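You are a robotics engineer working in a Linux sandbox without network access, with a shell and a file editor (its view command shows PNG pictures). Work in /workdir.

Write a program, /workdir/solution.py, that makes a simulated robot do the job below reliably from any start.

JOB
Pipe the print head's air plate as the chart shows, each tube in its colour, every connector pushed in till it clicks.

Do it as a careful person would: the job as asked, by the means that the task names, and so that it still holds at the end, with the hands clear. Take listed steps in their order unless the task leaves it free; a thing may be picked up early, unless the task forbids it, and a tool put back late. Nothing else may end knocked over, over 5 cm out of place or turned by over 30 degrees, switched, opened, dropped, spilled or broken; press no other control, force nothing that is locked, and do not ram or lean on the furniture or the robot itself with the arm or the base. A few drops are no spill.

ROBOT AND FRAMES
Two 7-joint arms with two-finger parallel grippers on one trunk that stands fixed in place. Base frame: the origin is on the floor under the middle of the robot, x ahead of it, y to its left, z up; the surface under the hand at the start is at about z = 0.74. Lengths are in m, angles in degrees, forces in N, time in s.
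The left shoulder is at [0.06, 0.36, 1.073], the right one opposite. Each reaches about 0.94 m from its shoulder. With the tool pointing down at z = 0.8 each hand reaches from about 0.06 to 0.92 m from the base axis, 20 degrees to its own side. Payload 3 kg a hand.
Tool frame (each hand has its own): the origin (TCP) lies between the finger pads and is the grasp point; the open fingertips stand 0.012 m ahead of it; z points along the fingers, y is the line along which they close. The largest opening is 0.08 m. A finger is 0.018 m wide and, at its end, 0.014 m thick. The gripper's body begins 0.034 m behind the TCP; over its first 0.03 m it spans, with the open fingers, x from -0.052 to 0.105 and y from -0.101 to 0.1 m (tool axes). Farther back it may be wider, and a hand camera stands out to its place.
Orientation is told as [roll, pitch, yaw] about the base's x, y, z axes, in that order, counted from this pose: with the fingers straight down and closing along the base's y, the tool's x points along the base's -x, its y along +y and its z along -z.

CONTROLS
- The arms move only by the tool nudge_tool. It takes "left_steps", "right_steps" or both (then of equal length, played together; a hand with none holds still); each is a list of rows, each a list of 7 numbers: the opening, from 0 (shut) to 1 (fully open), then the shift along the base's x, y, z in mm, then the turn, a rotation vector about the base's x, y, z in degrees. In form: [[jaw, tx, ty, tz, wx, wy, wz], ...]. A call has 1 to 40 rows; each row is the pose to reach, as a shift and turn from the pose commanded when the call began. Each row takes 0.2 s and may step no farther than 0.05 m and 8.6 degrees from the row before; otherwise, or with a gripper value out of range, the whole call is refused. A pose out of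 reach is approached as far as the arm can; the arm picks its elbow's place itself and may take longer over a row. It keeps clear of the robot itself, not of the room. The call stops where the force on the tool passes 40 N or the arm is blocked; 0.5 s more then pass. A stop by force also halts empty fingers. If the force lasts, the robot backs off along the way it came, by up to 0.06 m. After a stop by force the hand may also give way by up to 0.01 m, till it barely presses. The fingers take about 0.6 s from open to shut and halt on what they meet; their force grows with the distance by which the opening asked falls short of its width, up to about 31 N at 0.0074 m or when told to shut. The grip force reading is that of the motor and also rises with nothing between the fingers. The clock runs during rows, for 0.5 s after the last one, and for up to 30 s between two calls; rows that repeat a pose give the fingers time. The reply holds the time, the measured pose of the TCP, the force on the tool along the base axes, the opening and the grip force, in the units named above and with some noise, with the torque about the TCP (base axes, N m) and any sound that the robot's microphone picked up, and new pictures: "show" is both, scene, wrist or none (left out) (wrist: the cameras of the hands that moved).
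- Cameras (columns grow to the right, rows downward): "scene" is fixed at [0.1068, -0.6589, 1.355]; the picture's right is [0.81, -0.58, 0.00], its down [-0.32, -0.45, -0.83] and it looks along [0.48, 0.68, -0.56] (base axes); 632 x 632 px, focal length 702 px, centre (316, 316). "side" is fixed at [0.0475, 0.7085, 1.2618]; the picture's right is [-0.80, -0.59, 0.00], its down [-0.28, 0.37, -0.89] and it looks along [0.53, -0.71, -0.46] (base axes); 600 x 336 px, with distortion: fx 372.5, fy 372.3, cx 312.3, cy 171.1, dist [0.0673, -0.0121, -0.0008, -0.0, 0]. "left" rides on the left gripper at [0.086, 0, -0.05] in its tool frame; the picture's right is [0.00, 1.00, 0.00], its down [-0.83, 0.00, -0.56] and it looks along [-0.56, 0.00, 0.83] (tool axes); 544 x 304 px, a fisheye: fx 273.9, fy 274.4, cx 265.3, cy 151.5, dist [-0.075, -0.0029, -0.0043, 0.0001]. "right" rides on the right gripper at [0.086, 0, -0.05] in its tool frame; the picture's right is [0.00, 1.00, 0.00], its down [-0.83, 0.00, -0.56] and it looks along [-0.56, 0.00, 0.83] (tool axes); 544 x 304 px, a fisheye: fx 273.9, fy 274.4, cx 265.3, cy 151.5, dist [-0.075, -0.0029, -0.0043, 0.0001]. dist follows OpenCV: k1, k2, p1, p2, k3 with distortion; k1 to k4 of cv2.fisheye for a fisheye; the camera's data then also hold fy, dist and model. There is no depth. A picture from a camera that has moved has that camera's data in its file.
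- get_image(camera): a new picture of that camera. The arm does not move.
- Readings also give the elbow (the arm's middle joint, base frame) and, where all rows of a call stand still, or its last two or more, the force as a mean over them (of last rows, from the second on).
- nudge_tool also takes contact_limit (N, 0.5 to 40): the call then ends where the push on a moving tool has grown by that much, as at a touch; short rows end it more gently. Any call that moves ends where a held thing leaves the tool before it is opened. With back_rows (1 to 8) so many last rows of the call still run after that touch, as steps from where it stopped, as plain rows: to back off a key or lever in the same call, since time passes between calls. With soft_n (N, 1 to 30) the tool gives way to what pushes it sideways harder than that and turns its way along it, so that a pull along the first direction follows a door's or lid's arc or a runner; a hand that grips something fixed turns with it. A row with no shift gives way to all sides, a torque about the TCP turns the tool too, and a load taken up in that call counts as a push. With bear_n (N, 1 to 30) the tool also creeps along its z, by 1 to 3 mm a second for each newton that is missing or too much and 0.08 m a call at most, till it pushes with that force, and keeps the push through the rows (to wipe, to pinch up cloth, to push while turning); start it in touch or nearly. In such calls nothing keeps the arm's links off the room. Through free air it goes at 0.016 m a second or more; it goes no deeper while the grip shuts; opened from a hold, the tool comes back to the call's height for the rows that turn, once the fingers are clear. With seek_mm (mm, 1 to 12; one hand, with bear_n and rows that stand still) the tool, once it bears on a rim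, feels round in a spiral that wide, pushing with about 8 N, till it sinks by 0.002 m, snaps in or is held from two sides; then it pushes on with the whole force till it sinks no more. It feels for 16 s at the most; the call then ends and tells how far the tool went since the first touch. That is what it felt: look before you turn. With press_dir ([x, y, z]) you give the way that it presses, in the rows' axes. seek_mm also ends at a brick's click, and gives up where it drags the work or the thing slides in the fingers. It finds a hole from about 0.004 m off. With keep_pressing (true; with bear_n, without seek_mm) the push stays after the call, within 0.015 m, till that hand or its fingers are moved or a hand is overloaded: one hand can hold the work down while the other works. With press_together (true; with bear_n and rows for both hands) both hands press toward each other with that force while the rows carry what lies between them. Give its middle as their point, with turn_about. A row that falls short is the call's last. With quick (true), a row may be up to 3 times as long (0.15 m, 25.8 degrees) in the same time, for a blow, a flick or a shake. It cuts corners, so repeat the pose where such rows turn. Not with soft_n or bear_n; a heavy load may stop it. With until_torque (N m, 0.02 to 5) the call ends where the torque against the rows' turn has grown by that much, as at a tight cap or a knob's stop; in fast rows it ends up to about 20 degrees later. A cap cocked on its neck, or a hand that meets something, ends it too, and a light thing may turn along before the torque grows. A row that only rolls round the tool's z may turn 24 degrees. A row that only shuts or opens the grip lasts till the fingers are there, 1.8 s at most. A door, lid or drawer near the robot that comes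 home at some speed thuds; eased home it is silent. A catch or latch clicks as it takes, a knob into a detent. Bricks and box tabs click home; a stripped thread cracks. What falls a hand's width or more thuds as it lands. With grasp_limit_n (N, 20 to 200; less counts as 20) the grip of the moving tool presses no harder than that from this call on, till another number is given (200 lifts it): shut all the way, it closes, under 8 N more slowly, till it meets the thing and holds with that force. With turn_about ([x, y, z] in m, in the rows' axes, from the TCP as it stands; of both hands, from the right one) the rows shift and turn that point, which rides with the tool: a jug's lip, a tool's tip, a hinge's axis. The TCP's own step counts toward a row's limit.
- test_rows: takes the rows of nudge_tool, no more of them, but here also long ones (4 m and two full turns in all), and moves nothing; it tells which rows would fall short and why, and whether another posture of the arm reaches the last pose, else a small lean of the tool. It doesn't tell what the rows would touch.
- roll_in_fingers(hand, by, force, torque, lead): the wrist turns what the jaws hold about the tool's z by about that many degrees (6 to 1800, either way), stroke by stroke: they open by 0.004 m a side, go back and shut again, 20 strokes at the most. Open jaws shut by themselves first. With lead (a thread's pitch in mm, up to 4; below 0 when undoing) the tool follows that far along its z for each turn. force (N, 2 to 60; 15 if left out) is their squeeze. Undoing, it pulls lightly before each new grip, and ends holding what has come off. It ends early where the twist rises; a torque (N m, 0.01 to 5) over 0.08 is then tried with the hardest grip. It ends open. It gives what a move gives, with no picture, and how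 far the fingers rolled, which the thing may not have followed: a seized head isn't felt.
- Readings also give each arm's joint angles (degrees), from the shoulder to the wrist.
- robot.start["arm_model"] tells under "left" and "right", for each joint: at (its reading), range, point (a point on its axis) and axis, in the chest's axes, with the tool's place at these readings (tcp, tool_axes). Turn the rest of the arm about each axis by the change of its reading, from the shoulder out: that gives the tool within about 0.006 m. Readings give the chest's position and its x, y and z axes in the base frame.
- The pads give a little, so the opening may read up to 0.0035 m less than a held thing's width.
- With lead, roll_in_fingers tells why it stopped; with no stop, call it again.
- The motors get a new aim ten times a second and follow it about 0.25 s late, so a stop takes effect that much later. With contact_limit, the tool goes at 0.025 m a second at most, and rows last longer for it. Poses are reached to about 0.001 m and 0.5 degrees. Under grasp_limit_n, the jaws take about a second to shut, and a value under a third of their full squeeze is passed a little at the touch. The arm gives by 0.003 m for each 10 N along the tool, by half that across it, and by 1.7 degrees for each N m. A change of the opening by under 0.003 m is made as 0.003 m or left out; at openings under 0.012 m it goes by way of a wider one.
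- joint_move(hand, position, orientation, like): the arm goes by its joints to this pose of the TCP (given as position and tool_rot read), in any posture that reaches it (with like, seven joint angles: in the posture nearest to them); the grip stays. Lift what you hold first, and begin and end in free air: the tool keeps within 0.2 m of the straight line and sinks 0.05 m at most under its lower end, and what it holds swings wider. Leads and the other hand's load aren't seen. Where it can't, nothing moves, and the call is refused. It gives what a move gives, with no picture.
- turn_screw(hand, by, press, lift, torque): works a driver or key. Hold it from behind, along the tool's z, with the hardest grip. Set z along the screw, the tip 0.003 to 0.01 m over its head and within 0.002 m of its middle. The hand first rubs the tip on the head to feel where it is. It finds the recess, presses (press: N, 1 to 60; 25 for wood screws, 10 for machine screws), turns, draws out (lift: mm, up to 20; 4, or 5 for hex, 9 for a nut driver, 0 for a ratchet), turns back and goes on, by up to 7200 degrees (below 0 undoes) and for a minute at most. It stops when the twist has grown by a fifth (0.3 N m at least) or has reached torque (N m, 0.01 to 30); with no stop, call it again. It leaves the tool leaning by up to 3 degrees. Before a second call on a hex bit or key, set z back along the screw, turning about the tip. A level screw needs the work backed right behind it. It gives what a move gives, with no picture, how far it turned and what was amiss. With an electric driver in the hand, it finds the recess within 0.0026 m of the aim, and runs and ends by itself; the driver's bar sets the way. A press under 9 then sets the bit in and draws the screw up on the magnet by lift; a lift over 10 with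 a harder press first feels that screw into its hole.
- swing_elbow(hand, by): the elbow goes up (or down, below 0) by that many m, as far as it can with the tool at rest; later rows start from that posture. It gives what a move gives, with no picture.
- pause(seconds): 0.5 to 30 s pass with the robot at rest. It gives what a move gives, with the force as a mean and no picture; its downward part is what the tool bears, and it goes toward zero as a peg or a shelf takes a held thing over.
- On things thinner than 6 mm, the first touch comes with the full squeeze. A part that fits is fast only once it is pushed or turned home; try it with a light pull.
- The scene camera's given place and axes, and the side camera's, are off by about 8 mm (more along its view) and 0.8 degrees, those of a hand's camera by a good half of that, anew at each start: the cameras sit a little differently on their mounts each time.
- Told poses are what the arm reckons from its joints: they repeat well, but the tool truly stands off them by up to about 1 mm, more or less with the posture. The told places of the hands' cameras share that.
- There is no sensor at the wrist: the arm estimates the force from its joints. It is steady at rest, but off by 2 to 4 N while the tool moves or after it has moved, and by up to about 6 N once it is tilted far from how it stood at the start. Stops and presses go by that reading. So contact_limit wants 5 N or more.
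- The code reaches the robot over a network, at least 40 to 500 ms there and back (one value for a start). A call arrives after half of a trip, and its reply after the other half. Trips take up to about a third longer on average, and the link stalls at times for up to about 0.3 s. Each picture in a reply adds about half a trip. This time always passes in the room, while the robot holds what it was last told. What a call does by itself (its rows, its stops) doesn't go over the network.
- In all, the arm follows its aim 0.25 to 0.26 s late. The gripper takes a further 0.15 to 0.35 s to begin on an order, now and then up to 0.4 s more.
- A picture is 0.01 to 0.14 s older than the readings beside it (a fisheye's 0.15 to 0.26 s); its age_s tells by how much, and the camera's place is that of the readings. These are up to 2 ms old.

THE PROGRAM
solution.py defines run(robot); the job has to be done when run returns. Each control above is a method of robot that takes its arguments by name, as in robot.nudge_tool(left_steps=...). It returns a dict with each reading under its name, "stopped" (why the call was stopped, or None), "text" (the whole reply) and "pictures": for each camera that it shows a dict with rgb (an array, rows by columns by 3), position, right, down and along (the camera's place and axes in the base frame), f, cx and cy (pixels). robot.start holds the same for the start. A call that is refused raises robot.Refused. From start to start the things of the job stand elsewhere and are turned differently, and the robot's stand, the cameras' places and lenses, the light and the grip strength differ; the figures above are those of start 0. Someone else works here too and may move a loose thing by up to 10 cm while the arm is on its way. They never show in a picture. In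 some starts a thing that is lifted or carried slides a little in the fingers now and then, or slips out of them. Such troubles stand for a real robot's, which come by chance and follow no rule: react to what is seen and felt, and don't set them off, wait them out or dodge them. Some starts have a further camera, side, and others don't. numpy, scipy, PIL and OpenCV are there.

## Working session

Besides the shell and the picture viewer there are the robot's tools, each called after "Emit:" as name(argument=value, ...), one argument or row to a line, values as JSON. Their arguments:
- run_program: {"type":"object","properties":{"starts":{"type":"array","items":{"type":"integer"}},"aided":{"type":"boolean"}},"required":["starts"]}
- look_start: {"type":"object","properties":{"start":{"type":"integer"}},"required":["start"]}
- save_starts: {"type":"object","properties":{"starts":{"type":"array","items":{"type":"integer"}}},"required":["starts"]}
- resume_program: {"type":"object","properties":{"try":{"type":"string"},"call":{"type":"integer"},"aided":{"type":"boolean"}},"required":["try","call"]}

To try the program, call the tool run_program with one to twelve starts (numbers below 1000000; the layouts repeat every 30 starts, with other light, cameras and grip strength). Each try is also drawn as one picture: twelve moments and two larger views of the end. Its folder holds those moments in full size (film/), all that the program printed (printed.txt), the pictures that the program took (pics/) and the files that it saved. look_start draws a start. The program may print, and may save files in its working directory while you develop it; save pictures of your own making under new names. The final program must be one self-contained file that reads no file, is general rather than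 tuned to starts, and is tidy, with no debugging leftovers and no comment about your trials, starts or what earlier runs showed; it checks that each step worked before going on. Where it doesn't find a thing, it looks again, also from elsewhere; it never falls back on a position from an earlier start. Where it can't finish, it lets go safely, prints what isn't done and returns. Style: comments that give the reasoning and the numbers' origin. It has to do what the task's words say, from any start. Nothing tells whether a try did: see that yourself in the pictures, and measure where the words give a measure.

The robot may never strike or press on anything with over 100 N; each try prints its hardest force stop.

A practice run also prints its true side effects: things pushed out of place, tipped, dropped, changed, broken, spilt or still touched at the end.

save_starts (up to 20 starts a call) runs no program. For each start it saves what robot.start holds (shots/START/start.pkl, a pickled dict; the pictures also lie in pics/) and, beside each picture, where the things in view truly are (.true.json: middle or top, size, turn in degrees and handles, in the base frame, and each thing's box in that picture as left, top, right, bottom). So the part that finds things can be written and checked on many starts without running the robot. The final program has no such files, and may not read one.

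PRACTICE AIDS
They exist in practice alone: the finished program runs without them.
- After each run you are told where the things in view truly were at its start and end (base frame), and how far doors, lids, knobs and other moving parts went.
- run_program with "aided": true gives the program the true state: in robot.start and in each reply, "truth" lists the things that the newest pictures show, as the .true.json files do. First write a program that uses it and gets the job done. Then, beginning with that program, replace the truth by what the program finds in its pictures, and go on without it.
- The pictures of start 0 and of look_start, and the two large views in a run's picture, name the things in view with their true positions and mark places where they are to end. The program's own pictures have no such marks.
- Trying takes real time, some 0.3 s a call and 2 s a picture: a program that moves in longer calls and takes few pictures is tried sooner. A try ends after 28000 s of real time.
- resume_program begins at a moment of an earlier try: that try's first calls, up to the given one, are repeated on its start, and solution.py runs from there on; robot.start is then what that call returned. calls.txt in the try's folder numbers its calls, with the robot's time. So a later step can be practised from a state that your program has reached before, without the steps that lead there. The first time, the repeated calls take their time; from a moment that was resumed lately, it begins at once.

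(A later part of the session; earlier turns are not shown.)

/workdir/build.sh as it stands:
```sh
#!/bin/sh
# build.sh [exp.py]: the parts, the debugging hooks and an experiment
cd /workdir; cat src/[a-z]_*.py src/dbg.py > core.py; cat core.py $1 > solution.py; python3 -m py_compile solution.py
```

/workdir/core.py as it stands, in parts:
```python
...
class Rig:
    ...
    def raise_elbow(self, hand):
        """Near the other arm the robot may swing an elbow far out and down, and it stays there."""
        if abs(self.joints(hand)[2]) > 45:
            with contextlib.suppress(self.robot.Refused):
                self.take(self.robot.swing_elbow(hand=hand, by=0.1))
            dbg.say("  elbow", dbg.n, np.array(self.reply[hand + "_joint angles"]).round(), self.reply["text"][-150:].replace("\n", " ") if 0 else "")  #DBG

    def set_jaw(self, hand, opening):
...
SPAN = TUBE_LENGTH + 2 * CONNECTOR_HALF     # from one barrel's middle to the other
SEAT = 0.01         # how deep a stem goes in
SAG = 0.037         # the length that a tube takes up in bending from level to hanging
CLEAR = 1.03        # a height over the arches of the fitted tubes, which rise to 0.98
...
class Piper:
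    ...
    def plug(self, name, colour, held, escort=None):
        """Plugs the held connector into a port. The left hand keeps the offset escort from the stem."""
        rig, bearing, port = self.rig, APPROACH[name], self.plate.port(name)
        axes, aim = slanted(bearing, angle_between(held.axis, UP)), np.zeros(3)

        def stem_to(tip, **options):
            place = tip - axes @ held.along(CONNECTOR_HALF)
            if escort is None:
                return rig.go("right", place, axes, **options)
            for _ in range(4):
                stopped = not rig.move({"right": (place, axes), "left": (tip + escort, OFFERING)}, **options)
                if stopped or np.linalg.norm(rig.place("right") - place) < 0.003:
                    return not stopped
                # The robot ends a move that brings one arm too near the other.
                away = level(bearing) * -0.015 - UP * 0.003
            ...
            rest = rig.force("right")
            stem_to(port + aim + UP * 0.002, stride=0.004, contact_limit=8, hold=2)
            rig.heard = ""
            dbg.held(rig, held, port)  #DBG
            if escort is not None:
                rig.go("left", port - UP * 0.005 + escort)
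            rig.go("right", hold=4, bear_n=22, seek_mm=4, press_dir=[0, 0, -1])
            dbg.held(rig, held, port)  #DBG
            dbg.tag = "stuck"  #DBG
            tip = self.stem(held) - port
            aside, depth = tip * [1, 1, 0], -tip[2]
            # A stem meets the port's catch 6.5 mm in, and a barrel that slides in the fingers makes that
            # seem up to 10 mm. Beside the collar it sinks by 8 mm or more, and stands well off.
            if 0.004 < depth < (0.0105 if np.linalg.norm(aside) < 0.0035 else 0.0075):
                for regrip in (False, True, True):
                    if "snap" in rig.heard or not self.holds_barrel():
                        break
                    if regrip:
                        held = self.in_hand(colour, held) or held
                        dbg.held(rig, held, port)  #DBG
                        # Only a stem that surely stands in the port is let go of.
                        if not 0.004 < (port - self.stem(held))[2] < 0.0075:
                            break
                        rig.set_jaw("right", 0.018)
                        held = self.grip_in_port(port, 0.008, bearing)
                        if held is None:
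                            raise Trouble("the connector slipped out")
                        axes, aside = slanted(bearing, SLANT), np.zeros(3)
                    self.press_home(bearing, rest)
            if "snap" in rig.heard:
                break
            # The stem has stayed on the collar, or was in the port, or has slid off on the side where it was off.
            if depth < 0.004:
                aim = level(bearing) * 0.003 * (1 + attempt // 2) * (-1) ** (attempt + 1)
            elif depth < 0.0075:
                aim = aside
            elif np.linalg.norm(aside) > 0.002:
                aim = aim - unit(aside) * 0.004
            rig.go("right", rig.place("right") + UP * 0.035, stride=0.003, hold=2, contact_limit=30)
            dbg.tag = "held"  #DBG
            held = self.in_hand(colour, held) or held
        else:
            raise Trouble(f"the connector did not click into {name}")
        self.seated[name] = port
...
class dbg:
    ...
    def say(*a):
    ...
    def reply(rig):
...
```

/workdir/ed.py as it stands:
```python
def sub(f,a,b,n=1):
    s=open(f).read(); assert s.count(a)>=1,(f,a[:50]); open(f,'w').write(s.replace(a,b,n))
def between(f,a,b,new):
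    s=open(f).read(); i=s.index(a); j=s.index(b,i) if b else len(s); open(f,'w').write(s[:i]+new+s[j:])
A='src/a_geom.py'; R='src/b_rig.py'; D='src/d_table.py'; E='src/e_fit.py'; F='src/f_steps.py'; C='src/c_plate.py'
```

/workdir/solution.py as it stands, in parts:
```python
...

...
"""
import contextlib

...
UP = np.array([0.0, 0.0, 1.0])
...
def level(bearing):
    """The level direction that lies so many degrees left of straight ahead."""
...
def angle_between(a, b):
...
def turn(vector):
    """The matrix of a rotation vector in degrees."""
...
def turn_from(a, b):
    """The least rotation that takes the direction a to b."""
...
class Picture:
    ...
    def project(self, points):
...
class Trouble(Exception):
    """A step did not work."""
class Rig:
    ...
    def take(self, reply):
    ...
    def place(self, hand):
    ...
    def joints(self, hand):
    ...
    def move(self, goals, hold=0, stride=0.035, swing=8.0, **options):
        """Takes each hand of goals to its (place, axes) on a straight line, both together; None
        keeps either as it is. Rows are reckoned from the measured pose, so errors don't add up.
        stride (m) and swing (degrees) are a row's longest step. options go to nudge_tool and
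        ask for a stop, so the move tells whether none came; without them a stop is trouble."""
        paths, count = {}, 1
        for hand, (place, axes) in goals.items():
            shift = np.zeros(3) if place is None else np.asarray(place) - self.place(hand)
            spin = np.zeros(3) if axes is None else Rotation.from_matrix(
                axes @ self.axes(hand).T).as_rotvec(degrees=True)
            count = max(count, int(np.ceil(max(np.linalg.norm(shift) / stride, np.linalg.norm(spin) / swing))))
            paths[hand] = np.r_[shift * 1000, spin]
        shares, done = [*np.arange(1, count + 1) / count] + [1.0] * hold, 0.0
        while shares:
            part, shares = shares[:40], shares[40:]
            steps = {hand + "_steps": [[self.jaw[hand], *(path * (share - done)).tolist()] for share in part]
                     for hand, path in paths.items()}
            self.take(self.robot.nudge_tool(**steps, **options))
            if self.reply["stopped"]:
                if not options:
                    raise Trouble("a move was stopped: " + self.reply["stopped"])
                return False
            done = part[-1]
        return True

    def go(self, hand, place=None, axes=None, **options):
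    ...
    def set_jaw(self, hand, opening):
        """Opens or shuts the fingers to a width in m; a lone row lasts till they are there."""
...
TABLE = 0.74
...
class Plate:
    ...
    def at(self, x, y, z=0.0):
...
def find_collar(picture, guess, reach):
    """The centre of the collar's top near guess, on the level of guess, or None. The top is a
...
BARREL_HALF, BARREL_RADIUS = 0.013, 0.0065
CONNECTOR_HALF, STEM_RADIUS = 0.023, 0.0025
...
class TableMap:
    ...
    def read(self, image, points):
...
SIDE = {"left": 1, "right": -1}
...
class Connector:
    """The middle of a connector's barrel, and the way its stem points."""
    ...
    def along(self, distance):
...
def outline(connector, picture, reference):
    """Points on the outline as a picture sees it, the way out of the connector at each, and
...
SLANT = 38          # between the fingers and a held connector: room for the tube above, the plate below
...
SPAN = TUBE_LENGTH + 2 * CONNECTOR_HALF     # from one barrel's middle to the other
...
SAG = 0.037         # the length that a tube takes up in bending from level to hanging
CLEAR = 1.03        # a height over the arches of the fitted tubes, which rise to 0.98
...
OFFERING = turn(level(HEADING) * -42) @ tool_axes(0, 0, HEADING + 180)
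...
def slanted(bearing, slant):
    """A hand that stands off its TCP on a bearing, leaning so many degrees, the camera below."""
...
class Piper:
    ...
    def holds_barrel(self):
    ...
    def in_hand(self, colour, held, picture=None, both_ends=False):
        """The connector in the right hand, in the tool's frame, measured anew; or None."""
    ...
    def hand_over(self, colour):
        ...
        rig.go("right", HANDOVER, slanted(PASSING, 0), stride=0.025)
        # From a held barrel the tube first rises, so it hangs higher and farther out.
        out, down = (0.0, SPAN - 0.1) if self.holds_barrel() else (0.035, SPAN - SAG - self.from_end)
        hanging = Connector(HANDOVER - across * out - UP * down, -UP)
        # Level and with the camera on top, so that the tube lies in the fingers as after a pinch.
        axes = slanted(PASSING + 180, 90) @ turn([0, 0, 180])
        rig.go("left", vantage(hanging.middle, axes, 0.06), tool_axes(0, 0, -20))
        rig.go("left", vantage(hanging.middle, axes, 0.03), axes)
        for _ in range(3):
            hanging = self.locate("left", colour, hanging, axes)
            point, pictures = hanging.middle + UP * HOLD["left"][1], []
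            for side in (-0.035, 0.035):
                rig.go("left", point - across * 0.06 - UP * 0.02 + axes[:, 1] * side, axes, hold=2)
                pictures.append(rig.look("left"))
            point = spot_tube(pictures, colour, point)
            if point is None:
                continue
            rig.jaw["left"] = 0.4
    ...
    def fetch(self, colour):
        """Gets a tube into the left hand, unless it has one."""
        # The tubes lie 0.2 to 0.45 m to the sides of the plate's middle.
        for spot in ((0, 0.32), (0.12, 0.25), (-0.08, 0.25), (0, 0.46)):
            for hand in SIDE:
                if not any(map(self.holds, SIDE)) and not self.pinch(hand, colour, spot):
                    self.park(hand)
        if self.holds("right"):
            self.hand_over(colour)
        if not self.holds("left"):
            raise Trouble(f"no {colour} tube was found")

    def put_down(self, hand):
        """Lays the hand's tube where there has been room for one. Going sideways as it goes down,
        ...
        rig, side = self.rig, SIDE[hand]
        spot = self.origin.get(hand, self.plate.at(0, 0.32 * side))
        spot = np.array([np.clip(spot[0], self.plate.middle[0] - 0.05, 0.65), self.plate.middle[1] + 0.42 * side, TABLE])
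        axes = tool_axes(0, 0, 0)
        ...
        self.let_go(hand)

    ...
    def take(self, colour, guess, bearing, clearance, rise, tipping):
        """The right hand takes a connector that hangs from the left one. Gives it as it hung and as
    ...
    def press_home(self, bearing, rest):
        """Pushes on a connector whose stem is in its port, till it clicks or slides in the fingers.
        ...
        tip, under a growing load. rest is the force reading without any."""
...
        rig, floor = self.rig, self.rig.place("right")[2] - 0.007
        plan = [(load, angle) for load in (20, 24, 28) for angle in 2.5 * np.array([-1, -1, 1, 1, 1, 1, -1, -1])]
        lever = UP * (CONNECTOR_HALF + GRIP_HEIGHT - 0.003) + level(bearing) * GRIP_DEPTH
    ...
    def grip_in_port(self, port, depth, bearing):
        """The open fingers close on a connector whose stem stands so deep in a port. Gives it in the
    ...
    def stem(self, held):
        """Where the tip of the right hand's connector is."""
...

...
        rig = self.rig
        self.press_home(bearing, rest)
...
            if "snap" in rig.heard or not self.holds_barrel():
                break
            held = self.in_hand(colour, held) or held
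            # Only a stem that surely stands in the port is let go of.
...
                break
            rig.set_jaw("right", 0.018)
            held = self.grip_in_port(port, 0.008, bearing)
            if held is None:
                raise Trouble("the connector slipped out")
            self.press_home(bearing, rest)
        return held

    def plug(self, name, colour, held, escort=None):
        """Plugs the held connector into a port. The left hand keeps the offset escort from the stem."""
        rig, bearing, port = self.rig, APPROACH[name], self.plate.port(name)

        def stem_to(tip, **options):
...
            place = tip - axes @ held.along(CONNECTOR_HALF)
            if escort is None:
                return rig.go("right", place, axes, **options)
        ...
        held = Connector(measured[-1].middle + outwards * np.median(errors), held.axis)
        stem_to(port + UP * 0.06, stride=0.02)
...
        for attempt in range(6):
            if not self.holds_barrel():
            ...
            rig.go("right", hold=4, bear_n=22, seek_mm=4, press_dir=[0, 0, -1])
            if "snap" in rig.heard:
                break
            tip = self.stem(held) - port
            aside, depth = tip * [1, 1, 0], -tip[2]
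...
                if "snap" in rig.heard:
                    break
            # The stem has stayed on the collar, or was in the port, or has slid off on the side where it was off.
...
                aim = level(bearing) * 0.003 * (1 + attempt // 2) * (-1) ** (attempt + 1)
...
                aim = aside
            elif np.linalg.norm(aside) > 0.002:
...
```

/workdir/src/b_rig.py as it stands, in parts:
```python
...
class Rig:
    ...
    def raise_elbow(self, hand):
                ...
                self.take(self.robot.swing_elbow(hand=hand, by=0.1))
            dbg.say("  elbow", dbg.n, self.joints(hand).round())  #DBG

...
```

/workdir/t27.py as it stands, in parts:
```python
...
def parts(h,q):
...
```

```bash
cd /workdir && python3 - <<'E'
from ed import *
between(F,'''                for regrip in (False, True, True):''','''            if "snap" in rig.heard:
                break
            # The stem has stayed''','''                held = self.work_home(colour, held, port, bearing, rest)
''')
sub(F,'''    def plug(self, name, colour, held, escort=None):''','''    def work_home(self, colour, held, port, bearing, rest):
        """Presses a connector whose stem is in its port; where that doesn't click it in, the fingers
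        grip it anew and press again. Gives it as it then lies in them."""
        rig = self.rig
        self.press_home(bearing, rest)
        for _ in range(2):
            if "snap" in rig.heard or not self.holds_barrel():
                break
            held = self.in_hand(colour, held) or held
            dbg.held(rig, held, port)  #DBG
            # Only a stem that surely stands in the port is let go of.
            if not ON_COLLAR < (port - self.stem(held))[2] < AT_CATCH:
                break
            rig.set_jaw("right", 0.018)
            held = self.grip_in_port(port, 0.008, bearing)
            if held is None:
                raise Trouble("the connector slipped out")
            self.press_home(bearing, rest)
        return held

    def plug(self, name, colour, held, escort=None):''')
sub(F,'''        axes, aim = slanted(bearing, angle_between(held.axis, UP)), np.zeros(3)

        def stem_to(tip, **options):
''','''
        def stem_to(tip, **options):
            axes = slanted(bearing, angle_between(held.axis, UP))
''')
sub(F,'''        stem_to(port + UP * 0.06, stride=0.02)
''','''        stem_to(port + UP * 0.06, stride=0.02)
        aim = np.zeros(3)
''')
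sub(F,'''            dbg.tag = "stuck"  #DBG
''','''            dbg.tag = "stuck"  #DBG
            if "snap" in rig.heard:
                break
''')
sub(F,'''            # A stem meets the port's catch 6.5 mm in, and a barrel that slides in the fingers makes that
            # seem up to 10 mm. Beside the collar it sinks by 8 mm or more, and stands well off.
            if 0.004 < depth < (0.0105 if np.linalg.norm(aside) < 0.0035 else 0.0075):
                held = self.work_home(colour, held, port, bearing, rest)
            if "snap" in rig.heard:
                break
''','''            # A barrel that slides up in the fingers makes the stem seem deeper than the catch. Beside
            # the collar it seems so too, but there it also stands well off.
            if ON_COLLAR < depth < (SEAT if np.linalg.norm(aside) < 0.0035 else AT_CATCH):
                held = self.work_home(colour, held, port, bearing, rest)
                if "snap" in rig.heard:
                    break
''')
sub(F,'''            if depth < 0.004:
''','''            if depth < ON_COLLAR:
''')
sub(F,'''            elif depth < 0.0075:
''','''            elif depth < AT_CATCH:
''')
sub(F,'''SEAT = 0.01         # how deep a stem goes in
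''','''# How deep a stem seems to sink at most: under a push on the collar, down to the port's catch, and home.
ON_COLLAR, AT_CATCH, SEAT = 0.004, 0.0075, 0.01
''')
sub(F,'''        rig, floor = self.rig, self.rig.place("right")[2] - 0.007
''','''        # The catch is 3.5 mm from home, and the barrel may slide by as much again.
        rig, floor = self.rig, self.rig.place("right")[2] - 0.007
''')
sub(R,'''dbg.say("  elbow", dbg.n, np.array(self.reply[hand + "_joint angles"]).round(), self.reply["text"][-150:].replace("\\n", " ") if 0 else "")''','''dbg.say("  elbow", dbg.n, self.joints(hand).round())''')
s=open(A).read()
open(A,'w').write('''"""Pipes the print head's air plate: seven tubes, each with a push-in connector at either end.

The hand cameras find the plate by its blue collars and are trimmed on them. For each tube the left
hand gets a grip from which both connectors hang free, by way of the right hand if the tube lies on
that side. The right hand takes one connector after the other out of the air, measures it in its
fingers, and pushes it into its port till it clicks. Lengths are in m and angles in degrees.
"""
'''+s)
E
cat > final.sh <<'E'
#!/bin/sh
# the single file without the debugging hooks
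cd /workdir; cat src/[a-z]_*.py | grep -v '#DBG$' > solution.py; python3 -m py_compile solution.py
E
chmod +x final.sh; ./final.sh; wc -l solution.py; grep -n "dbg\|pickle\|open(" solution.py; awk 'length>120' solution.py | cut -c1-170
python3 - <<'E'
import ast,collections
src=open('/workdir/solution.py').read(); t=ast.parse(src)
uses=collections.Counter([n.id for n in ast.walk(t) if isinstance(n,ast.Name) and isinstance(n.ctx,ast.Load)]+[n.attr for n in ast.walk(t) if isinstance(n,ast.Attribute) and isinstance(n.ctx,ast.Load)])
print('unused defs',[n.name for n in ast.walk(t) if isinstance(n,(ast.FunctionDef,ast.ClassDef)) and not uses[n.name] and n.name!='__init__'])
print('unused names',{n.id for n in ast.walk(t) if isinstance(n,ast.Name) and isinstance(n.ctx,ast.Store) and not uses[n.id]},{n.attr for n in ast.walk(t) if isinstance(n,ast.Attribute) and isinstance(n.ctx,ast.Store) and not uses[n.attr]})
for f in ast.walk(t):
    if isinstance(f,ast.FunctionDef):
        st={n.id for n in ast.walk(f) if isinstance(n,ast.Name) and isinstance(n.ctx,ast.Store)}|{a.arg for a in f.args.args}
        ld={n.id for n in ast.walk(f) if isinstance(n,ast.Name) and isinstance(n.ctx,ast.Load)}
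        if st-ld-{'_','self'}: print(f.name,st-ld-{'_','self'})
E
sed -n '/def work_home/,/def withdraw/p' solution.py
```

```text
1246 solution.py
                self.take(self.robot.joint_move(hand=hand, position=place, orientation=orientation, like=np.round(posture).tolist()))
        parts.append((connector.along(way * BARREL_HALF) + BARREL_RADIUS * rim, way * connector.axis, np.ones(len(rim))))
            errors = [np.sum((picture.project(outline(moved, picture, connector)[0]) - pixels) * outward, axis=1) * found
            starts = (Connector(start.middle, turn(level(bearing) * tilt) @ start.axis) for bearing in range(0, 360, 45))
        spot = np.array([np.clip(spot[0], self.plate.middle[0] - 0.05, 0.65), self.plate.middle[1] + 0.42 * side, TABLE])
            axes = turn_from(-UP, course) @ turn(level(bearing) * -(15 + 4 * (attempt % 3)) * way) @ slanted(bearing, SLANT)
        rig.go("right", port - UP * depth - axes @ held.along(CONNECTOR_HALF), axes, stride=0.004, contact_limit=10, hold=2)
        rig.move({"left": (station, OFFERING), "right": (below.middle + [0.07, -0.22, 0.06], slanted(-60, 25))}, stride=0.025)
            self.seated = {name: port for name, port in self.seated.items() if find_collar(picture, port, 0.003) is None}
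unused defs ['run']
unused names {'_'} set()
    def work_home(self, colour, held, port, bearing, rest):
        """Presses a connector whose stem is in its port; where that doesn't click it in, the fingers
        grip it anew and press again. Gives it as it then lies in them."""
        rig = self.rig
        self.press_home(bearing, rest)
        for _ in range(2):
            if "snap" in rig.heard or not self.holds_barrel():
                break
            held = self.in_hand(colour, held) or held
            # Only a stem that surely stands in the port is let go of.
            if not ON_COLLAR < (port - self.stem(held))[2] < AT_CATCH:
                break
            rig.set_jaw("right", 0.018)
            held = self.grip_in_port(port, 0.008, bearing)
            if held is None:
                raise Trouble("the connector slipped out")
            self.press_home(bearing, rest)
        return held

    def plug(self, name, colour, held, escort=None):
        """Plugs the held connector into a port. The left hand keeps the offset escort from the stem."""
        rig, bearing, port = self.rig, APPROACH[name], self.plate.port(name)

        def stem_to(tip, **options):
            axes = slanted(bearing, angle_between(held.axis, UP))
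            place = tip - axes @ held.along(CONNECTOR_HALF)
            if escort is None:
                return rig.go("right", place, axes, **options)
            for _ in range(4):
                stopped = not rig.move({"right": (place, axes), "left": (tip + escort, OFFERING)}, **options)
                if stopped or np.linalg.norm(rig.place("right") - place) < 0.003:
                    return not stopped
                # The robot ends a move that brings one arm too near the other.
                away = level(bearing) * -0.015 - UP * 0.003
                escort[:] += away
                rig.go("left", rig.place("left") + away)
            raise Trouble("the arms are in each other's way")

        # The second end stays on a leash of 0.33 m, so it goes no higher than it has to.
        stem_to(port + UP * (0.2 if escort is not None else 0.13), stride=0.025)
        rig.raise_elbow("right")
        # The arm's errors change with its posture, so the port is measured again in this one.
        rays, measured = [], [held]
        for side in (0.035, -0.035):
            stem_to(port + UP * 0.08 + level(bearing + 90) * side, stride=0.02, hold=2)
            picture = rig.look("right")
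            measured.append(self.in_hand(colour, held, picture) or measured[-1])
            collar = find_collar(picture, port, 0.006)
            if collar is not None:
                rays.append((picture.eye, unit(collar - picture.eye)))
        port = meeting_point(rays, port)
        # The connector's distance from the camera is the least sure, so it is the median of the three.
        outwards = np.cross([0, 1, 0], held.axis)
        errors = [(other.middle - measured[-1].middle) @ outwards for other in measured]
        held = Connector(measured[-1].middle + outwards * np.median(errors), held.axis)
        stem_to(port + UP * 0.06, stride=0.02)
        aim = np.zeros(3)
        for attempt in range(6):
            if not self.holds_barrel():
                raise Trouble("the connector slipped out")
            stem_to(port + aim + UP * 0.018, stride=0.01)
            rest = rig.force("right")
            stem_to(port + aim + UP * 0.002, stride=0.004, contact_limit=8, hold=2)
            rig.heard = ""
            if escort is not None:
                rig.go("left", port - UP * 0.005 + escort)
            rig.go("right", hold=4, bear_n=22, seek_mm=4, press_dir=[0, 0, -1])
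            if "snap" in rig.heard:
                break
            tip = self.stem(held) - port
            aside, depth = tip * [1, 1, 0], -tip[2]
            # A barrel that slides up in the fingers makes the stem seem deeper than the catch. Beside
            # the collar it seems so too, but there it also stands well off.
            if ON_COLLAR < depth < (SEAT if np.linalg.norm(aside) < 0.0035 else AT_CATCH):
                held = self.work_home(colour, held, port, bearing, rest)
                if "snap" in rig.heard:
                    break
            # The stem has stayed on the collar, or was in the port, or has slid off on the side where it was off.
            if depth < ON_COLLAR:
                aim = level(bearing) * 0.003 * (1 + attempt // 2) * (-1) ** (attempt + 1)
            elif depth < AT_CATCH:
                aim = aside
            elif np.linalg.norm(aside) > 0.002:
                aim = aim - unit(aside) * 0.004
            rig.go("right", rig.place("right") + UP * 0.035, stride=0.003, hold=2, contact_limit=30)
            held = self.in_hand(colour, held) or held
        else:
            raise Trouble(f"the connector did not click into {name}")
        self.seated[name] = port
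        self.withdraw(bearing)

    def withdraw(self, bearing):
```

```bash
cd /workdir && python3 - <<'E'
from ed import *
sub(R,'''                self.take(self.robot.joint_move(hand=hand, position=place, orientation=orientation, like=np.round(posture).tolist()))''',
'''                self.take(self.robot.joint_move(hand=hand, position=place, orientation=orientation,
                                                like=np.round(posture).tolist()))''')
sub(R,'''            self.take(self.robot.nudge_tool(**steps, **options))
''','''            try:
                self.take(self.robot.nudge_tool(**steps, **options))
            except self.robot.Refused as refusal:
                raise Trouble(f"a move was refused: {refusal}") from refusal
''')
sub(E,'''        parts.append((connector.along(way * BARREL_HALF) + BARREL_RADIUS * rim, way * connector.axis, np.ones(len(rim))))''',
'''        end = connector.along(way * BARREL_HALF) + BARREL_RADIUS * rim
        parts.append((end, way * connector.axis, np.ones(len(end))))''')
sub(E,'''            errors = [np.sum((picture.project(outline(moved, picture, connector)[0]) - pixels) * outward, axis=1) * found
                      for picture, (pixels, outward, found) in zip(pictures, edges)]''',
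'''            errors = [found * np.sum((picture.project(outline(moved, picture, connector)[0]) - pixels) * outward, 1)
                      for picture, (pixels, outward, found) in zip(pictures, edges)]''')
sub(E,'''            starts = (Connector(start.middle, turn(level(bearing) * tilt) @ start.axis) for bearing in range(0, 360, 45))''',
'''            starts = (Connector(start.middle, turn(level(way) * tilt) @ start.axis) for way in range(0, 360, 45))''')
sub(F,'''        spot = self.origin.get(hand, self.plate.at(0, 0.32 * side))
        spot = np.array([np.clip(spot[0], self.plate.middle[0] - 0.05, 0.65), self.plate.middle[1] + 0.42 * side, TABLE])''',
'''        x = np.clip(self.origin.get(hand, self.plate.middle)[0], self.plate.middle[0] - 0.05, 0.65)
        spot = np.array([x, self.plate.middle[1] + 0.42 * side, TABLE])''')
sub(F,'''            axes = turn_from(-UP, course) @ turn(level(bearing) * -(15 + 4 * (attempt % 3)) * way) @ slanted(bearing, SLANT)''',
'''            roll = turn(level(bearing) * -(15 + 4 * (attempt % 3)) * way)
            axes = turn_from(-UP, course) @ roll @ slanted(bearing, SLANT)''')
sub(F,'''        rig.go("right", port - UP * depth - axes @ held.along(CONNECTOR_HALF), axes, stride=0.004, contact_limit=10, hold=2)''',
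'''        place = port - UP * depth - axes @ held.along(CONNECTOR_HALF)
        rig.go("right", place, axes, stride=0.004, contact_limit=10, hold=2)''')
sub(F,'''        rig.move({"left": (station, OFFERING), "right": (below.middle + [0.07, -0.22, 0.06], slanted(-60, 25))}, stride=0.025)''',
'''        waiting = below.middle + [0.07, -0.22, 0.06]
        rig.move({"left": (station, OFFERING), "right": (waiting, slanted(-60, 25))}, stride=0.025)''')
sub(F,'''            self.seated = {name: port for name, port in self.seated.items() if find_collar(picture, port, 0.003) is None}''',
'''            for name, port in list(self.seated.items()):
                if find_collar(picture, port, 0.003) is not None:
                    del self.seated[name]''')
sub(F,'''        for _ in range(3):
            with contextlib.suppress(Trouble):''','''        # A tube may hang from one hand to the other, so that only one order frees them.
        for order in (("left", "right"), ("right", "left"), ("left", "right")):
            with contextlib.suppress(Trouble):''')
sub(F,'''                for hand in SIDE:
                    if hand not in holding[:1]:''','''                for hand in order:
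                    if hand not in holding[:1]:''')
E
./final.sh; awk 'length>120' solution.py; ./build.sh
```

```text
(no output)
```

Emit:
run_program(
  starts=[46,47,48,50,51,53,54,56,57,58,59],
)

```text
start 46: the program ran to its end; ended at 1476 s after 678 calls; force stops 0; side effects: none; picture: runs/046_start46/film.png
truly, at the start (base frame, m): black air tube middle [0.409, 0.273, 0.743]; black tube connector middle [0.425, 0.169, 0.746], turned 38.0 degrees; black tube connector middle [0.462, 0.182, 0.746], turned -171.0 degrees; green air tube middle [0.743, 0.223, 0.743]; green tube connector middle [0.672, 0.146, 0.746], turned -13.0 degrees; green tube connector middle [0.706, 0.125, 0.746], turned 138.0 degrees; orange air tube middle [0.6, 0.222, 0.743]; orange tube connector middle [0.58, 0.12, 0.746], turned 27.0 degrees; orange tube connector middle [0.62, 0.12, 0.746], turned 27.0 degrees; green air tube middle [0.425, -0.456, 0.743]; green tube connector middle [0.398, -0.355, 0.746], turned 32.0 degrees; green tube connector middle [0.438, -0.352, 0.746], turned 172.0 degrees; orange air tube middle [0.517, -0.493, 0.743]; orange tube connector middle [0.538, -0.391, 0.746], turned 80.0 degrees; orange tube connector middle [0.575, -0.407, 0.746], turned -4.0 degrees; green air tube middle [0.509, 0.217, 0.743]
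truly, at the end (base frame, m): black air tube middle [0.446, -0.033, 0.867]; black tube connector middle [0.506, -0.075, 0.81], turned -53.0 degrees; black tube connector middle [0.504, -0.004, 0.809], turned -69.0 degrees; green air tube middle [0.58, -0.051, 0.863]; green tube connector middle [0.657, 0.04, 0.81], turned 51.0 degrees; green tube connector middle [0.529, -0.144, 0.81], turned 127.0 degrees; orange air tube middle [0.552, -0.054, 0.881]; orange tube connector middle [0.493, -0.144, 0.809], turned -95.0 degrees; orange tube connector middle [0.657, -0.024, 0.809], turned -110.0 degrees; green air tube middle [0.588, -0.219, 0.883]; green tube connector middle [0.657, -0.268, 0.809], turned 85.0 degrees; green tube connector middle [0.53, -0.268, 0.809], turned 108.0 degrees; orange air tube middle [0.555, -0.133, 0.876]; orange tube connector middle [0.493, -0.206, 0.809], turned -85.0 degrees; orange tube connector middle [0.657, -0.146, 0.81], turned -105.0 degrees; green air tube middle [0.561, -0.106, 0.875]

start 47: the program ran to its end; ended at 1446 s after 694 calls; force stops 0; side effects: none; picture: runs/046_start47/film.png
truly, at the start (base frame, m): black air tube middle [0.322, 0.236, 0.743]; black tube connector middle [0.309, 0.133, 0.746], turned 23.0 degrees; black tube connector middle [0.349, 0.135, 0.746], turned 174.0 degrees; green air tube middle [0.559, 0.244, 0.743]; green tube connector middle [0.569, 0.14, 0.746], turned 35.0 degrees; green tube connector middle [0.607, 0.151, 0.746], turned -174.0 degrees; orange air tube middle [0.498, 0.221, 0.743]; orange tube connector middle [0.483, 0.117, 0.746], turned 41.0 degrees; orange tube connector middle [0.523, 0.119, 0.746], turned 56.0 degrees; green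 air tube middle [0.365, -0.477, 0.743]; green tube connector middle [0.351, -0.374, 0.746], turned 25.0 degrees; green tube connector middle [0.392, -0.376, 0.746], turned 165.0 degrees; orange air tube middle [0.479, -0.506, 0.743]; orange tube connector middle [0.444, -0.408, 0.746], turned 112.0 degrees; orange tube connector middle [0.484, -0.402, 0.746], turned 27.0 degrees; green air tube middle [0.443, 0.269, 0.743]
truly, at the end (base frame, m): black air tube middle [0.347, -0.039, 0.864]; black tube connector middle [0.404, -0.004, 0.809], turned 107.0 degrees; black tube connector middle [0.406, -0.075, 0.809], turned 125.0 degrees; green air tube middle [0.462, -0.103, 0.876]; green tube connector middle [0.43, -0.205, 0.81], turned -53.0 degrees; green tube connector middle [0.557, -0.082, 0.809], turned -113.0 degrees; orange air tube middle [0.453, -0.05, 0.882]; orange tube connector middle [0.393, -0.143, 0.81], turned -93.0 degrees; orange tube connector middle [0.557, -0.024, 0.809], turned -110.0 degrees; green air tube middle [0.489, -0.214, 0.879]; green tube connector middle [0.557, -0.267, 0.81], turned 86.0 degrees; green tube connector middle [0.43, -0.268, 0.809], turned 118.0 degrees; orange air tube middle [0.456, -0.131, 0.875]; orange tube connector middle [0.557, -0.146, 0.811], turned 72.0 degrees; orange tube connector middle [0.393, -0.206, 0.81], turned 112.0 degrees; green air tube middle [0.463, -0.025, 0.878]

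start 48: the program ran to its end; ended at 1542 s after 686 calls; force stops 0; side effects: none; picture: runs/046_start48/film.png
truly, at the start (base frame, m): black air tube middle [0.393, 0.258, 0.743]; black tube connector middle [0.408, 0.154, 0.746], turned 38.0 degrees; black tube connector middle [0.446, 0.167, 0.746], turned -171.0 degrees; green air tube middle [0.765, 0.211, 0.743]; green tube connector middle [0.699, 0.129, 0.746], turned -9.0 degrees; green tube connector middle [0.734, 0.11, 0.746], turned 142.0 degrees; orange air tube middle [0.606, 0.272, 0.743]; orange tube connector middle [0.582, 0.171, 0.746], turned 25.0 degrees; orange tube connector middle [0.622, 0.169, 0.746], turned 25.0 degrees; green air tube middle [0.384, -0.493, 0.743]; green tube connector middle [0.407, -0.391, 0.746], turned 7.0 degrees; green tube connector middle [0.444, -0.407, 0.746], turned 145.0 degrees; orange air tube middle [0.51, -0.484, 0.743]; orange tube connector middle [0.54, -0.384, 0.746], turned 75.0 degrees; orange tube connector middle [0.575, -0.402, 0.746], turned -9.0 degrees; green air tube middle [0.508, 0.227, 0.743]
truly, at the end (base frame, m): black air tube middle [0.447, -0.038, 0.865]; black tube connector middle [0.504, -0.004, 0.809], turned 107.0 degrees; black tube connector middle [0.506, -0.075, 0.809], turned 125.0 degrees; green air tube middle [0.594, -0.205, 0.877]; green tube connector middle [0.531, -0.267, 0.81], turned -75.0 degrees; green tube connector middle [0.657, -0.267, 0.81], turned -110.0 degrees; orange air tube middle [0.551, -0.051, 0.879]; orange tube connector middle [0.493, -0.144, 0.809], turned -95.0 degrees; orange tube connector middle [0.657, -0.024, 0.809], turned -109.0 degrees; green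 air tube middle [0.558, -0.11, 0.871]; green tube connector middle [0.53, -0.206, 0.809], turned -54.0 degrees; green tube connector middle [0.657, -0.082, 0.811], turned -112.0 degrees; orange air tube middle [0.556, -0.191, 0.875]; orange tube connector middle [0.657, -0.204, 0.809], turned 71.0 degrees; orange tube connector middle [0.493, -0.268, 0.809], turned 109.0 degrees; green air tube middle [0.562, -0.025, 0.876]

start 50: the program ran to its end; ended at 1647 s after 720 calls; force stops 0; side effects: none; picture: runs/046_start50/film.png
truly, at the start (base frame, m): black air tube middle [0.487, 0.388, 0.743]; black tube connector middle [0.44, 0.295, 0.746], turned 3.0 degrees; black tube connector middle [0.478, 0.284, 0.746], turned 154.0 degrees; green air tube middle [0.843, 0.292, 0.743]; green tube connector middle [0.782, 0.207, 0.746], turned -6.0 degrees; green tube connector middle [0.818, 0.19, 0.746], turned 145.0 degrees; orange air tube middle [0.633, 0.428, 0.743]; orange tube connector middle [0.644, 0.324, 0.746], turned 45.0 degrees; orange tube connector middle [0.682, 0.336, 0.746], turned 45.0 degrees; green air tube middle [0.527, -0.379, 0.743]; green tube connector middle [0.519, -0.275, 0.746], turned 22.0 degrees; green tube connector middle [0.558, -0.279, 0.746], turned 163.0 degrees; orange air tube middle [0.613, -0.331, 0.744]; orange tube connector middle [0.594, -0.221, 0.746], turned 13.0 degrees; orange tube connector middle [0.636, -0.236, 0.747], turned -24.0 degrees; green air tube middle [0.573, 0.373, 0.743]
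truly, at the end (base frame, m): black air tube middle [0.496, 0.116, 0.865]; black tube connector middle [0.556, 0.075, 0.809], turned -53.0 degrees; black tube connector middle [0.554, 0.146, 0.81], turned -70.0 degrees; green air tube middle [0.61, 0.043, 0.874]; green tube connector middle [0.58, -0.056, 0.809], turned -56.0 degrees; green tube connector middle [0.707, 0.068, 0.809], turned -110.0 degrees; orange air tube middle [0.601, 0.098, 0.881]; orange tube connector middle [0.707, 0.126, 0.809], turned 51.0 degrees; orange tube connector middle [0.543, 0.006, 0.81], turned 86.0 degrees; green air tube middle [0.645, -0.054, 0.871]; green tube connector middle [0.58, -0.117, 0.81], turned -74.0 degrees; green tube connector middle [0.707, -0.117, 0.81], turned -110.0 degrees; orange air tube middle [0.606, 0.021, 0.874]; orange tube connector middle [0.707, 0.004, 0.81], turned 72.0 degrees; orange tube connector middle [0.543, -0.056, 0.81], turned 110.0 degrees; green air tube middle [0.612, 0.126, 0.876]

start 51: the program ran to its end; ended at 1410 s after 691 calls; force stops 0; side effects: none; picture: runs/046_start51/film.png
truly, at the start (base frame, m): black air tube middle [0.362, 0.268, 0.743]; black tube connector middle [0.375, 0.164, 0.746], turned 37.0 degrees; black tube connector middle [0.413, 0.177, 0.746], turned -172.0 degrees; green air tube middle [0.69, 0.299, 0.743]; green tube connector middle [0.666, 0.197, 0.746], turned 17.0 degrees; green tube connector middle [0.706, 0.196, 0.746], turned 167.0 degrees; orange air tube middle [0.577, 0.33, 0.743]; orange tube connector middle [0.533, 0.235, 0.746], turned 14.0 degrees; orange tube connector middle [0.572, 0.226, 0.746], turned 14.0 degrees; green air tube middle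 [0.383, -0.446, 0.743]; green tube connector middle [0.399, -0.342, 0.746], turned 9.0 degrees; green tube connector middle [0.437, -0.356, 0.746], turned 149.0 degrees; orange air tube middle [0.525, -0.44, 0.743]; orange tube connector middle [0.502, -0.338, 0.746], turned 105.0 degrees; orange tube connector middle [0.542, -0.336, 0.746], turned 21.0 degrees; green air tube middle [0.461, 0.28, 0.743]
truly, at the end (base frame, m): black air tube middle [0.396, 0.013, 0.862]; black tube connector middle [0.454, 0.046, 0.809], turned 105.0 degrees; black tube connector middle [0.456, -0.025, 0.81], turned 125.0 degrees; green air tube middle [0.545, -0.154, 0.876]; green tube connector middle [0.481, -0.217, 0.81], turned -73.0 degrees; green tube connector middle [0.607, -0.217, 0.81], turned -111.0 degrees; orange air tube middle [0.501, 0.0, 0.879]; orange tube connector middle [0.443, -0.093, 0.81], turned -96.0 degrees; orange tube connector middle [0.607, 0.026, 0.809], turned -112.0 degrees; green air tube middle [0.508, -0.058, 0.871]; green tube connector middle [0.48, -0.156, 0.81], turned -52.0 degrees; green tube connector middle [0.607, -0.032, 0.811], turned -111.0 degrees; orange air tube middle [0.505, -0.079, 0.871]; orange tube connector middle [0.607, -0.096, 0.81], turned 72.0 degrees; orange tube connector middle [0.443, -0.156, 0.809], turned 111.0 degrees; green air tube middle [0.512, 0.025, 0.877]

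start 53: the program ran to its end; ended at 1439 s after 720 calls; force stops 0; side effects: none; picture: runs/046_start53/film.png
truly, at the start (base frame, m): black air tube middle [0.602, 0.403, 0.743]; black tube connector middle [0.571, 0.303, 0.747], turned -171.0 degrees; black tube connector middle [0.611, 0.299, 0.746], turned 158.0 degrees; green air tube middle [0.823, 0.292, 0.743]; green tube connector middle [0.748, 0.219, 0.746], turned -16.0 degrees; green tube connector middle [0.78, 0.196, 0.746], turned 135.0 degrees; orange air tube middle [0.669, 0.315, 0.743]; orange tube connector middle [0.639, 0.215, 0.746], turned 22.0 degrees; orange tube connector middle [0.679, 0.211, 0.746], turned 22.0 degrees; green air tube middle [0.485, -0.383, 0.743]; green tube connector middle [0.489, -0.279, 0.746], turned 16.0 degrees; green tube connector middle [0.528, -0.288, 0.746], turned 156.0 degrees; orange air tube middle [0.627, -0.411, 0.743]; orange tube connector middle [0.607, -0.308, 0.746], turned 103.0 degrees; orange tube connector middle [0.647, -0.308, 0.746], turned 19.0 degrees; green air tube middle [0.555, 0.317, 0.743]
truly, at the end (base frame, m): black air tube middle [0.495, 0.079, 0.879]; black tube connector middle [0.555, 0.025, 0.81], turned -52.0 degrees; black tube connector middle [0.553, 0.096, 0.81], turned -56.0 degrees; green air tube middle [0.611, -0.007, 0.876]; green tube connector middle [0.58, -0.106, 0.809], turned -55.0 degrees; green tube connector middle [0.707, 0.018, 0.809], turned -120.0 degrees; orange air tube middle [0.601, 0.048, 0.881]; orange tube connector middle [0.543, -0.043, 0.81], turned -95.0 degrees; orange tube connector middle [0.707, 0.076, 0.809], turned -112.0 degrees; green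 air tube middle [0.645, -0.103, 0.871]; green tube connector middle [0.581, -0.167, 0.811], turned -77.0 degrees; green tube connector middle [0.707, -0.167, 0.81], turned -112.0 degrees; orange air tube middle [0.606, -0.031, 0.875]; orange tube connector middle [0.707, -0.046, 0.809], turned 72.0 degrees; orange tube connector middle [0.543, -0.106, 0.809], turned 105.0 degrees; green air tube middle [0.614, 0.074, 0.879]

start 54: the program ran to its end; ended at 1377 s after 677 calls; force stops 0; side effects: none; picture: runs/046_start54/film.png
truly, at the start (base frame, m): black air tube middle [0.486, 0.367, 0.743]; black tube connector middle [0.458, 0.266, 0.746], turned 15.0 degrees; black tube connector middle [0.498, 0.263, 0.746], turned 165.0 degrees; green air tube middle [0.714, 0.341, 0.744]; green tube connector middle [0.712, 0.241, 0.746], turned 12.0 degrees; green tube connector middle [0.75, 0.239, 0.746], turned 11.0 degrees; orange air tube middle [0.66, 0.341, 0.744]; orange tube connector middle [0.63, 0.237, 0.746], turned 172.0 degrees; orange tube connector middle [0.67, 0.241, 0.746], turned 174.0 degrees; green air tube middle [0.583, -0.388, 0.743]; green tube connector middle [0.513, -0.312, 0.746], turned 42.0 degrees; green tube connector middle [0.546, -0.289, 0.746], turned -175.0 degrees; orange air tube middle [0.626, -0.408, 0.744]; orange tube connector middle [0.593, -0.312, 0.747], turned -161.0 degrees; orange tube connector middle [0.638, -0.3, 0.746], turned 179.0 degrees; green air tube middle [0.574, 0.329, 0.743]
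truly, at the end (base frame, m): black air tube middle [0.497, 0.067, 0.868]; black tube connector middle [0.556, 0.025, 0.81], turned -53.0 degrees; black tube connector middle [0.554, 0.096, 0.809], turned -69.0 degrees; green air tube middle [0.61, -0.009, 0.876]; green tube connector middle [0.58, -0.106, 0.81], turned -39.0 degrees; green tube connector middle [0.707, 0.018, 0.81], turned -114.0 degrees; orange air tube middle [0.601, 0.049, 0.879]; orange tube connector middle [0.543, -0.044, 0.809], turned -100.0 degrees; orange tube connector middle [0.707, 0.076, 0.809], turned -111.0 degrees; green air tube middle [0.639, -0.119, 0.882]; green tube connector middle [0.707, -0.168, 0.809], turned 79.0 degrees; green tube connector middle [0.58, -0.168, 0.809], turned 117.0 degrees; orange air tube middle [0.606, -0.034, 0.878]; orange tube connector middle [0.543, -0.106, 0.81], turned -85.0 degrees; orange tube connector middle [0.707, -0.046, 0.809], turned -99.0 degrees; green air tube middle [0.609, 0.079, 0.87]

start 56: the program ran to its end; ended at 1562 s after 709 calls; force stops 0; side effects: none; picture: runs/046_start56/film.png
truly, at the start (base frame, m): black air tube middle [0.392, 0.308, 0.743]; black tube connector middle [0.391, 0.204, 0.746], turned 29.0 degrees; black tube connector middle [0.43, 0.211, 0.746], turned -180.0 degrees; green air tube middle [0.693, 0.304, 0.743]; green tube connector middle [0.692, 0.199, 0.746], turned 30.0 degrees; green tube connector middle [0.732, 0.207, 0.746], turned -179.0 degrees; orange air tube middle [0.579, 0.309, 0.743]; orange tube connector middle [0.583, 0.204, 0.746], turned 41.0 degrees; orange tube connector middle [0.622, 0.214, 0.746], turned 41.0 degrees; green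 air tube middle [0.43, -0.406, 0.743]; green tube connector middle [0.462, -0.306, 0.746], turned 0.0 degrees; green tube connector middle [0.497, -0.326, 0.746], turned 140.0 degrees; orange air tube middle [0.595, -0.459, 0.743]; orange tube connector middle [0.551, -0.363, 0.746], turned 117.0 degrees; orange tube connector middle [0.59, -0.354, 0.746], turned 32.0 degrees; green air tube middle [0.495, 0.288, 0.743]
truly, at the end (base frame, m): black air tube middle [0.448, 0.012, 0.866]; black tube connector middle [0.504, 0.046, 0.809], turned 106.0 degrees; black tube connector middle [0.506, -0.025, 0.809], turned 126.0 degrees; green air tube middle [0.567, 0.002, 0.85]; green tube connector middle [0.657, 0.09, 0.81], turned 50.0 degrees; green tube connector middle [0.53, -0.095, 0.81], turned 125.0 degrees; orange air tube middle [0.553, -0.003, 0.882]; orange tube connector middle [0.493, -0.094, 0.809], turned -98.0 degrees; orange tube connector middle [0.657, 0.026, 0.809], turned -110.0 degrees; green air tube middle [0.588, -0.171, 0.884]; green tube connector middle [0.657, -0.218, 0.81], turned 80.0 degrees; green tube connector middle [0.53, -0.218, 0.81], turned 119.0 degrees; orange air tube middle [0.556, -0.084, 0.879]; orange tube connector middle [0.493, -0.156, 0.809], turned -85.0 degrees; orange tube connector middle [0.657, -0.096, 0.809], turned -107.0 degrees; green air tube middle [0.561, -0.059, 0.878]
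LIFT UP to 3A: no green tube was found

start 57: the program ran to its end; ended at 2036 s after 1051 calls; force stops 2, the hardest at 82 N; side effects: none; picture: runs/046_start57/film.png
truly, at the start (base frame, m): black air tube middle [0.328, 0.177, 0.743]; black tube connector middle [0.36, 0.077, 0.746], turned -154.0 degrees; black tube connector middle [0.395, 0.096, 0.746], turned -154.0 degrees; green air tube middle [0.659, 0.215, 0.743]; green tube connector middle [0.633, 0.113, 0.746], turned 15.0 degrees; green tube connector middle [0.672, 0.111, 0.746], turned 166.0 degrees; orange air tube middle [0.532, 0.227, 0.743]; orange tube connector middle [0.536, 0.123, 0.746], turned 41.0 degrees; orange tube connector middle [0.575, 0.132, 0.746], turned 41.0 degrees; green air tube middle [0.453, -0.513, 0.743]; green tube connector middle [0.381, -0.437, 0.746], turned 61.0 degrees; green tube connector middle [0.415, -0.415, 0.746], turned -160.0 degrees; orange air tube middle [0.528, -0.51, 0.743]; orange tube connector middle [0.475, -0.42, 0.746], turned 132.0 degrees; orange tube connector middle [0.513, -0.407, 0.746], turned 36.0 degrees; green air tube middle [0.46, 0.169, 0.743]
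truly, at the end (base frame, m): black air tube middle [0.393, -0.088, 0.857]; black tube connector middle [0.454, -0.054, 0.809], turned 105.0 degrees; black tube connector middle [0.455, -0.125, 0.81], turned 125.0 degrees; green air tube middle [0.512, -0.157, 0.877]; green tube connector middle [0.48, -0.256, 0.809], turned -58.0 degrees; green tube connector middle [0.607, -0.132, 0.809], turned -116.0 degrees; orange air tube middle [0.52, 0.222, 0.766]; orange tube connector middle [0.499, 0.167, 0.746], turned -91.0 degrees; orange tube connector middle [0.539, 0.183, 0.746], turned -57.0 degrees; green air tube middle [0.537, -0.268, 0.88]; green tube connector middle [0.607, -0.318, 0.81], turned 86.0 degrees; green tube connector middle [0.48, -0.318, 0.809], turned 120.0 degrees; orange air tube middle [0.507, -0.182, 0.876]; orange tube connector middle [0.607, -0.196, 0.809], turned 71.0 degrees; orange tube connector middle [0.443, -0.256, 0.81], turned 112.0 degrees; green air tube middle [0.546, -0.112, 0.85]
SQUEEGEE UP to 1B: a move was stopped: stopped in row 4 (right hand): the force on the tool passed its limit at 59 N (the readings are from after the stop); the commanded pose is now the measured one
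SQUEEGEE UP to 1B: a move was stopped: stopped in row 5 (right hand): the force on the tool passed its limit at 82 N (the readings are from after the stop); the commanded pose is now the measured one
SQUEEGEE UP to 1B: the connector was missed
SQUEEGEE UP to 1B: the connector was missed
not done: the orange tube from SQUEEGEE UP to 1B

start 58: the program ran to its end; ended at 1476 s after 681 calls; force stops 0; side effects: none; picture: runs/046_start58/film.png
truly, at the start (base frame, m): black air tube middle [0.365, 0.315, 0.743]; black tube connector middle [0.332, 0.216, 0.746], turned 12.0 degrees; black tube connector middle [0.372, 0.211, 0.746], turned 163.0 degrees; green air tube middle [0.695, 0.307, 0.743]; green tube connector middle [0.655, 0.21, 0.746], turned 8.0 degrees; green tube connector middle [0.695, 0.202, 0.746], turned 159.0 degrees; orange air tube middle [0.563, 0.276, 0.743]; orange tube connector middle [0.53, 0.177, 0.746], turned 20.0 degrees; orange tube connector middle [0.57, 0.172, 0.746], turned 20.0 degrees; green air tube middle [0.337, -0.445, 0.743]; green tube connector middle [0.357, -0.342, 0.746], turned 6.0 degrees; green tube connector middle [0.394, -0.357, 0.746], turned 147.0 degrees; orange air tube middle [0.459, -0.414, 0.743]; orange tube connector middle [0.458, -0.31, 0.746], turned 93.0 degrees; orange tube connector middle [0.498, -0.317, 0.746], turned 8.0 degrees; green air tube middle [0.484, 0.32, 0.743]
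truly, at the end (base frame, m): black air tube middle [0.397, 0.012, 0.866]; black tube connector middle [0.454, 0.046, 0.809], turned 105.0 degrees; black tube connector middle [0.456, -0.025, 0.81], turned 128.0 degrees; green air tube middle [0.51, -0.057, 0.874]; green tube connector middle [0.48, -0.156, 0.809], turned -56.0 degrees; green tube connector middle [0.607, -0.032, 0.809], turned -120.0 degrees; orange air tube middle [0.501, -0.002, 0.88]; orange tube connector middle [0.443, -0.094, 0.809], turned -95.0 degrees; orange tube connector middle [0.607, 0.026, 0.809], turned -113.0 degrees; green air tube middle [0.546, -0.152, 0.868]; green tube connector middle [0.481, -0.217, 0.81], turned -72.0 degrees; green tube connector middle [0.607, -0.217, 0.81], turned -111.0 degrees; orange air tube middle [0.505, -0.083, 0.875]; orange tube connector middle [0.443, -0.156, 0.809], turned -87.0 degrees; orange tube connector middle [0.607, -0.096, 0.809], turned -108.0 degrees; green air tube middle [0.512, 0.026, 0.876]

start 59: the program ran to its end; ended at 1347 s after 686 calls; force stops 0; side effects: none; picture: runs/046_start59/film.png
truly, at the start (base frame, m): black air tube middle [0.479, 0.187, 0.744]; black tube connector middle [0.421, 0.09, 0.746], turned 155.0 degrees; black tube connector middle [0.466, 0.093, 0.746], turned 151.0 degrees; green air tube middle [0.706, 0.212, 0.743]; green tube connector middle [0.694, 0.109, 0.746], turned 23.0 degrees; green tube connector middle [0.734, 0.111, 0.746], turned 174.0 degrees; orange air tube middle [0.592, 0.168, 0.743]; orange tube connector middle [0.582, 0.064, 0.746], turned 36.0 degrees; orange tube connector middle [0.622, 0.068, 0.746], turned 36.0 degrees;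 green air tube middle [0.471, -0.571, 0.743]; green tube connector middle [0.445, -0.47, 0.746], turned 33.0 degrees; green tube connector middle [0.485, -0.467, 0.746], turned 171.0 degrees; orange air tube middle [0.533, -0.528, 0.743]; orange tube connector middle [0.535, -0.424, 0.746], turned 101.0 degrees; orange tube connector middle [0.574, -0.432, 0.746], turned 5.0 degrees; green air tube middle [0.528, 0.195, 0.744]
truly, at the end (base frame, m): black air tube middle [0.458, -0.071, 0.892]; black tube connector middle [0.505, -0.125, 0.81], turned -57.0 degrees; black tube connector middle [0.503, -0.054, 0.811], turned -62.0 degrees; green air tube middle [0.56, -0.157, 0.875]; green tube connector middle [0.53, -0.256, 0.81], turned -57.0 degrees; green tube connector middle [0.657, -0.132, 0.809], turned -111.0 degrees; orange air tube middle [0.552, -0.102, 0.881]; orange tube connector middle [0.493, -0.194, 0.809], turned -96.0 degrees; orange tube connector middle [0.657, -0.074, 0.809], turned -114.0 degrees; green air tube middle [0.588, -0.269, 0.881]; green tube connector middle [0.657, -0.318, 0.809], turned 83.0 degrees; green tube connector middle [0.53, -0.318, 0.81], turned 114.0 degrees; orange air tube middle [0.557, -0.18, 0.874]; orange tube connector middle [0.657, -0.196, 0.809], turned 73.0 degrees; orange tube connector middle [0.493, -0.256, 0.81], turned 111.0 degrees; green air tube middle [0.563, -0.075, 0.878]
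```

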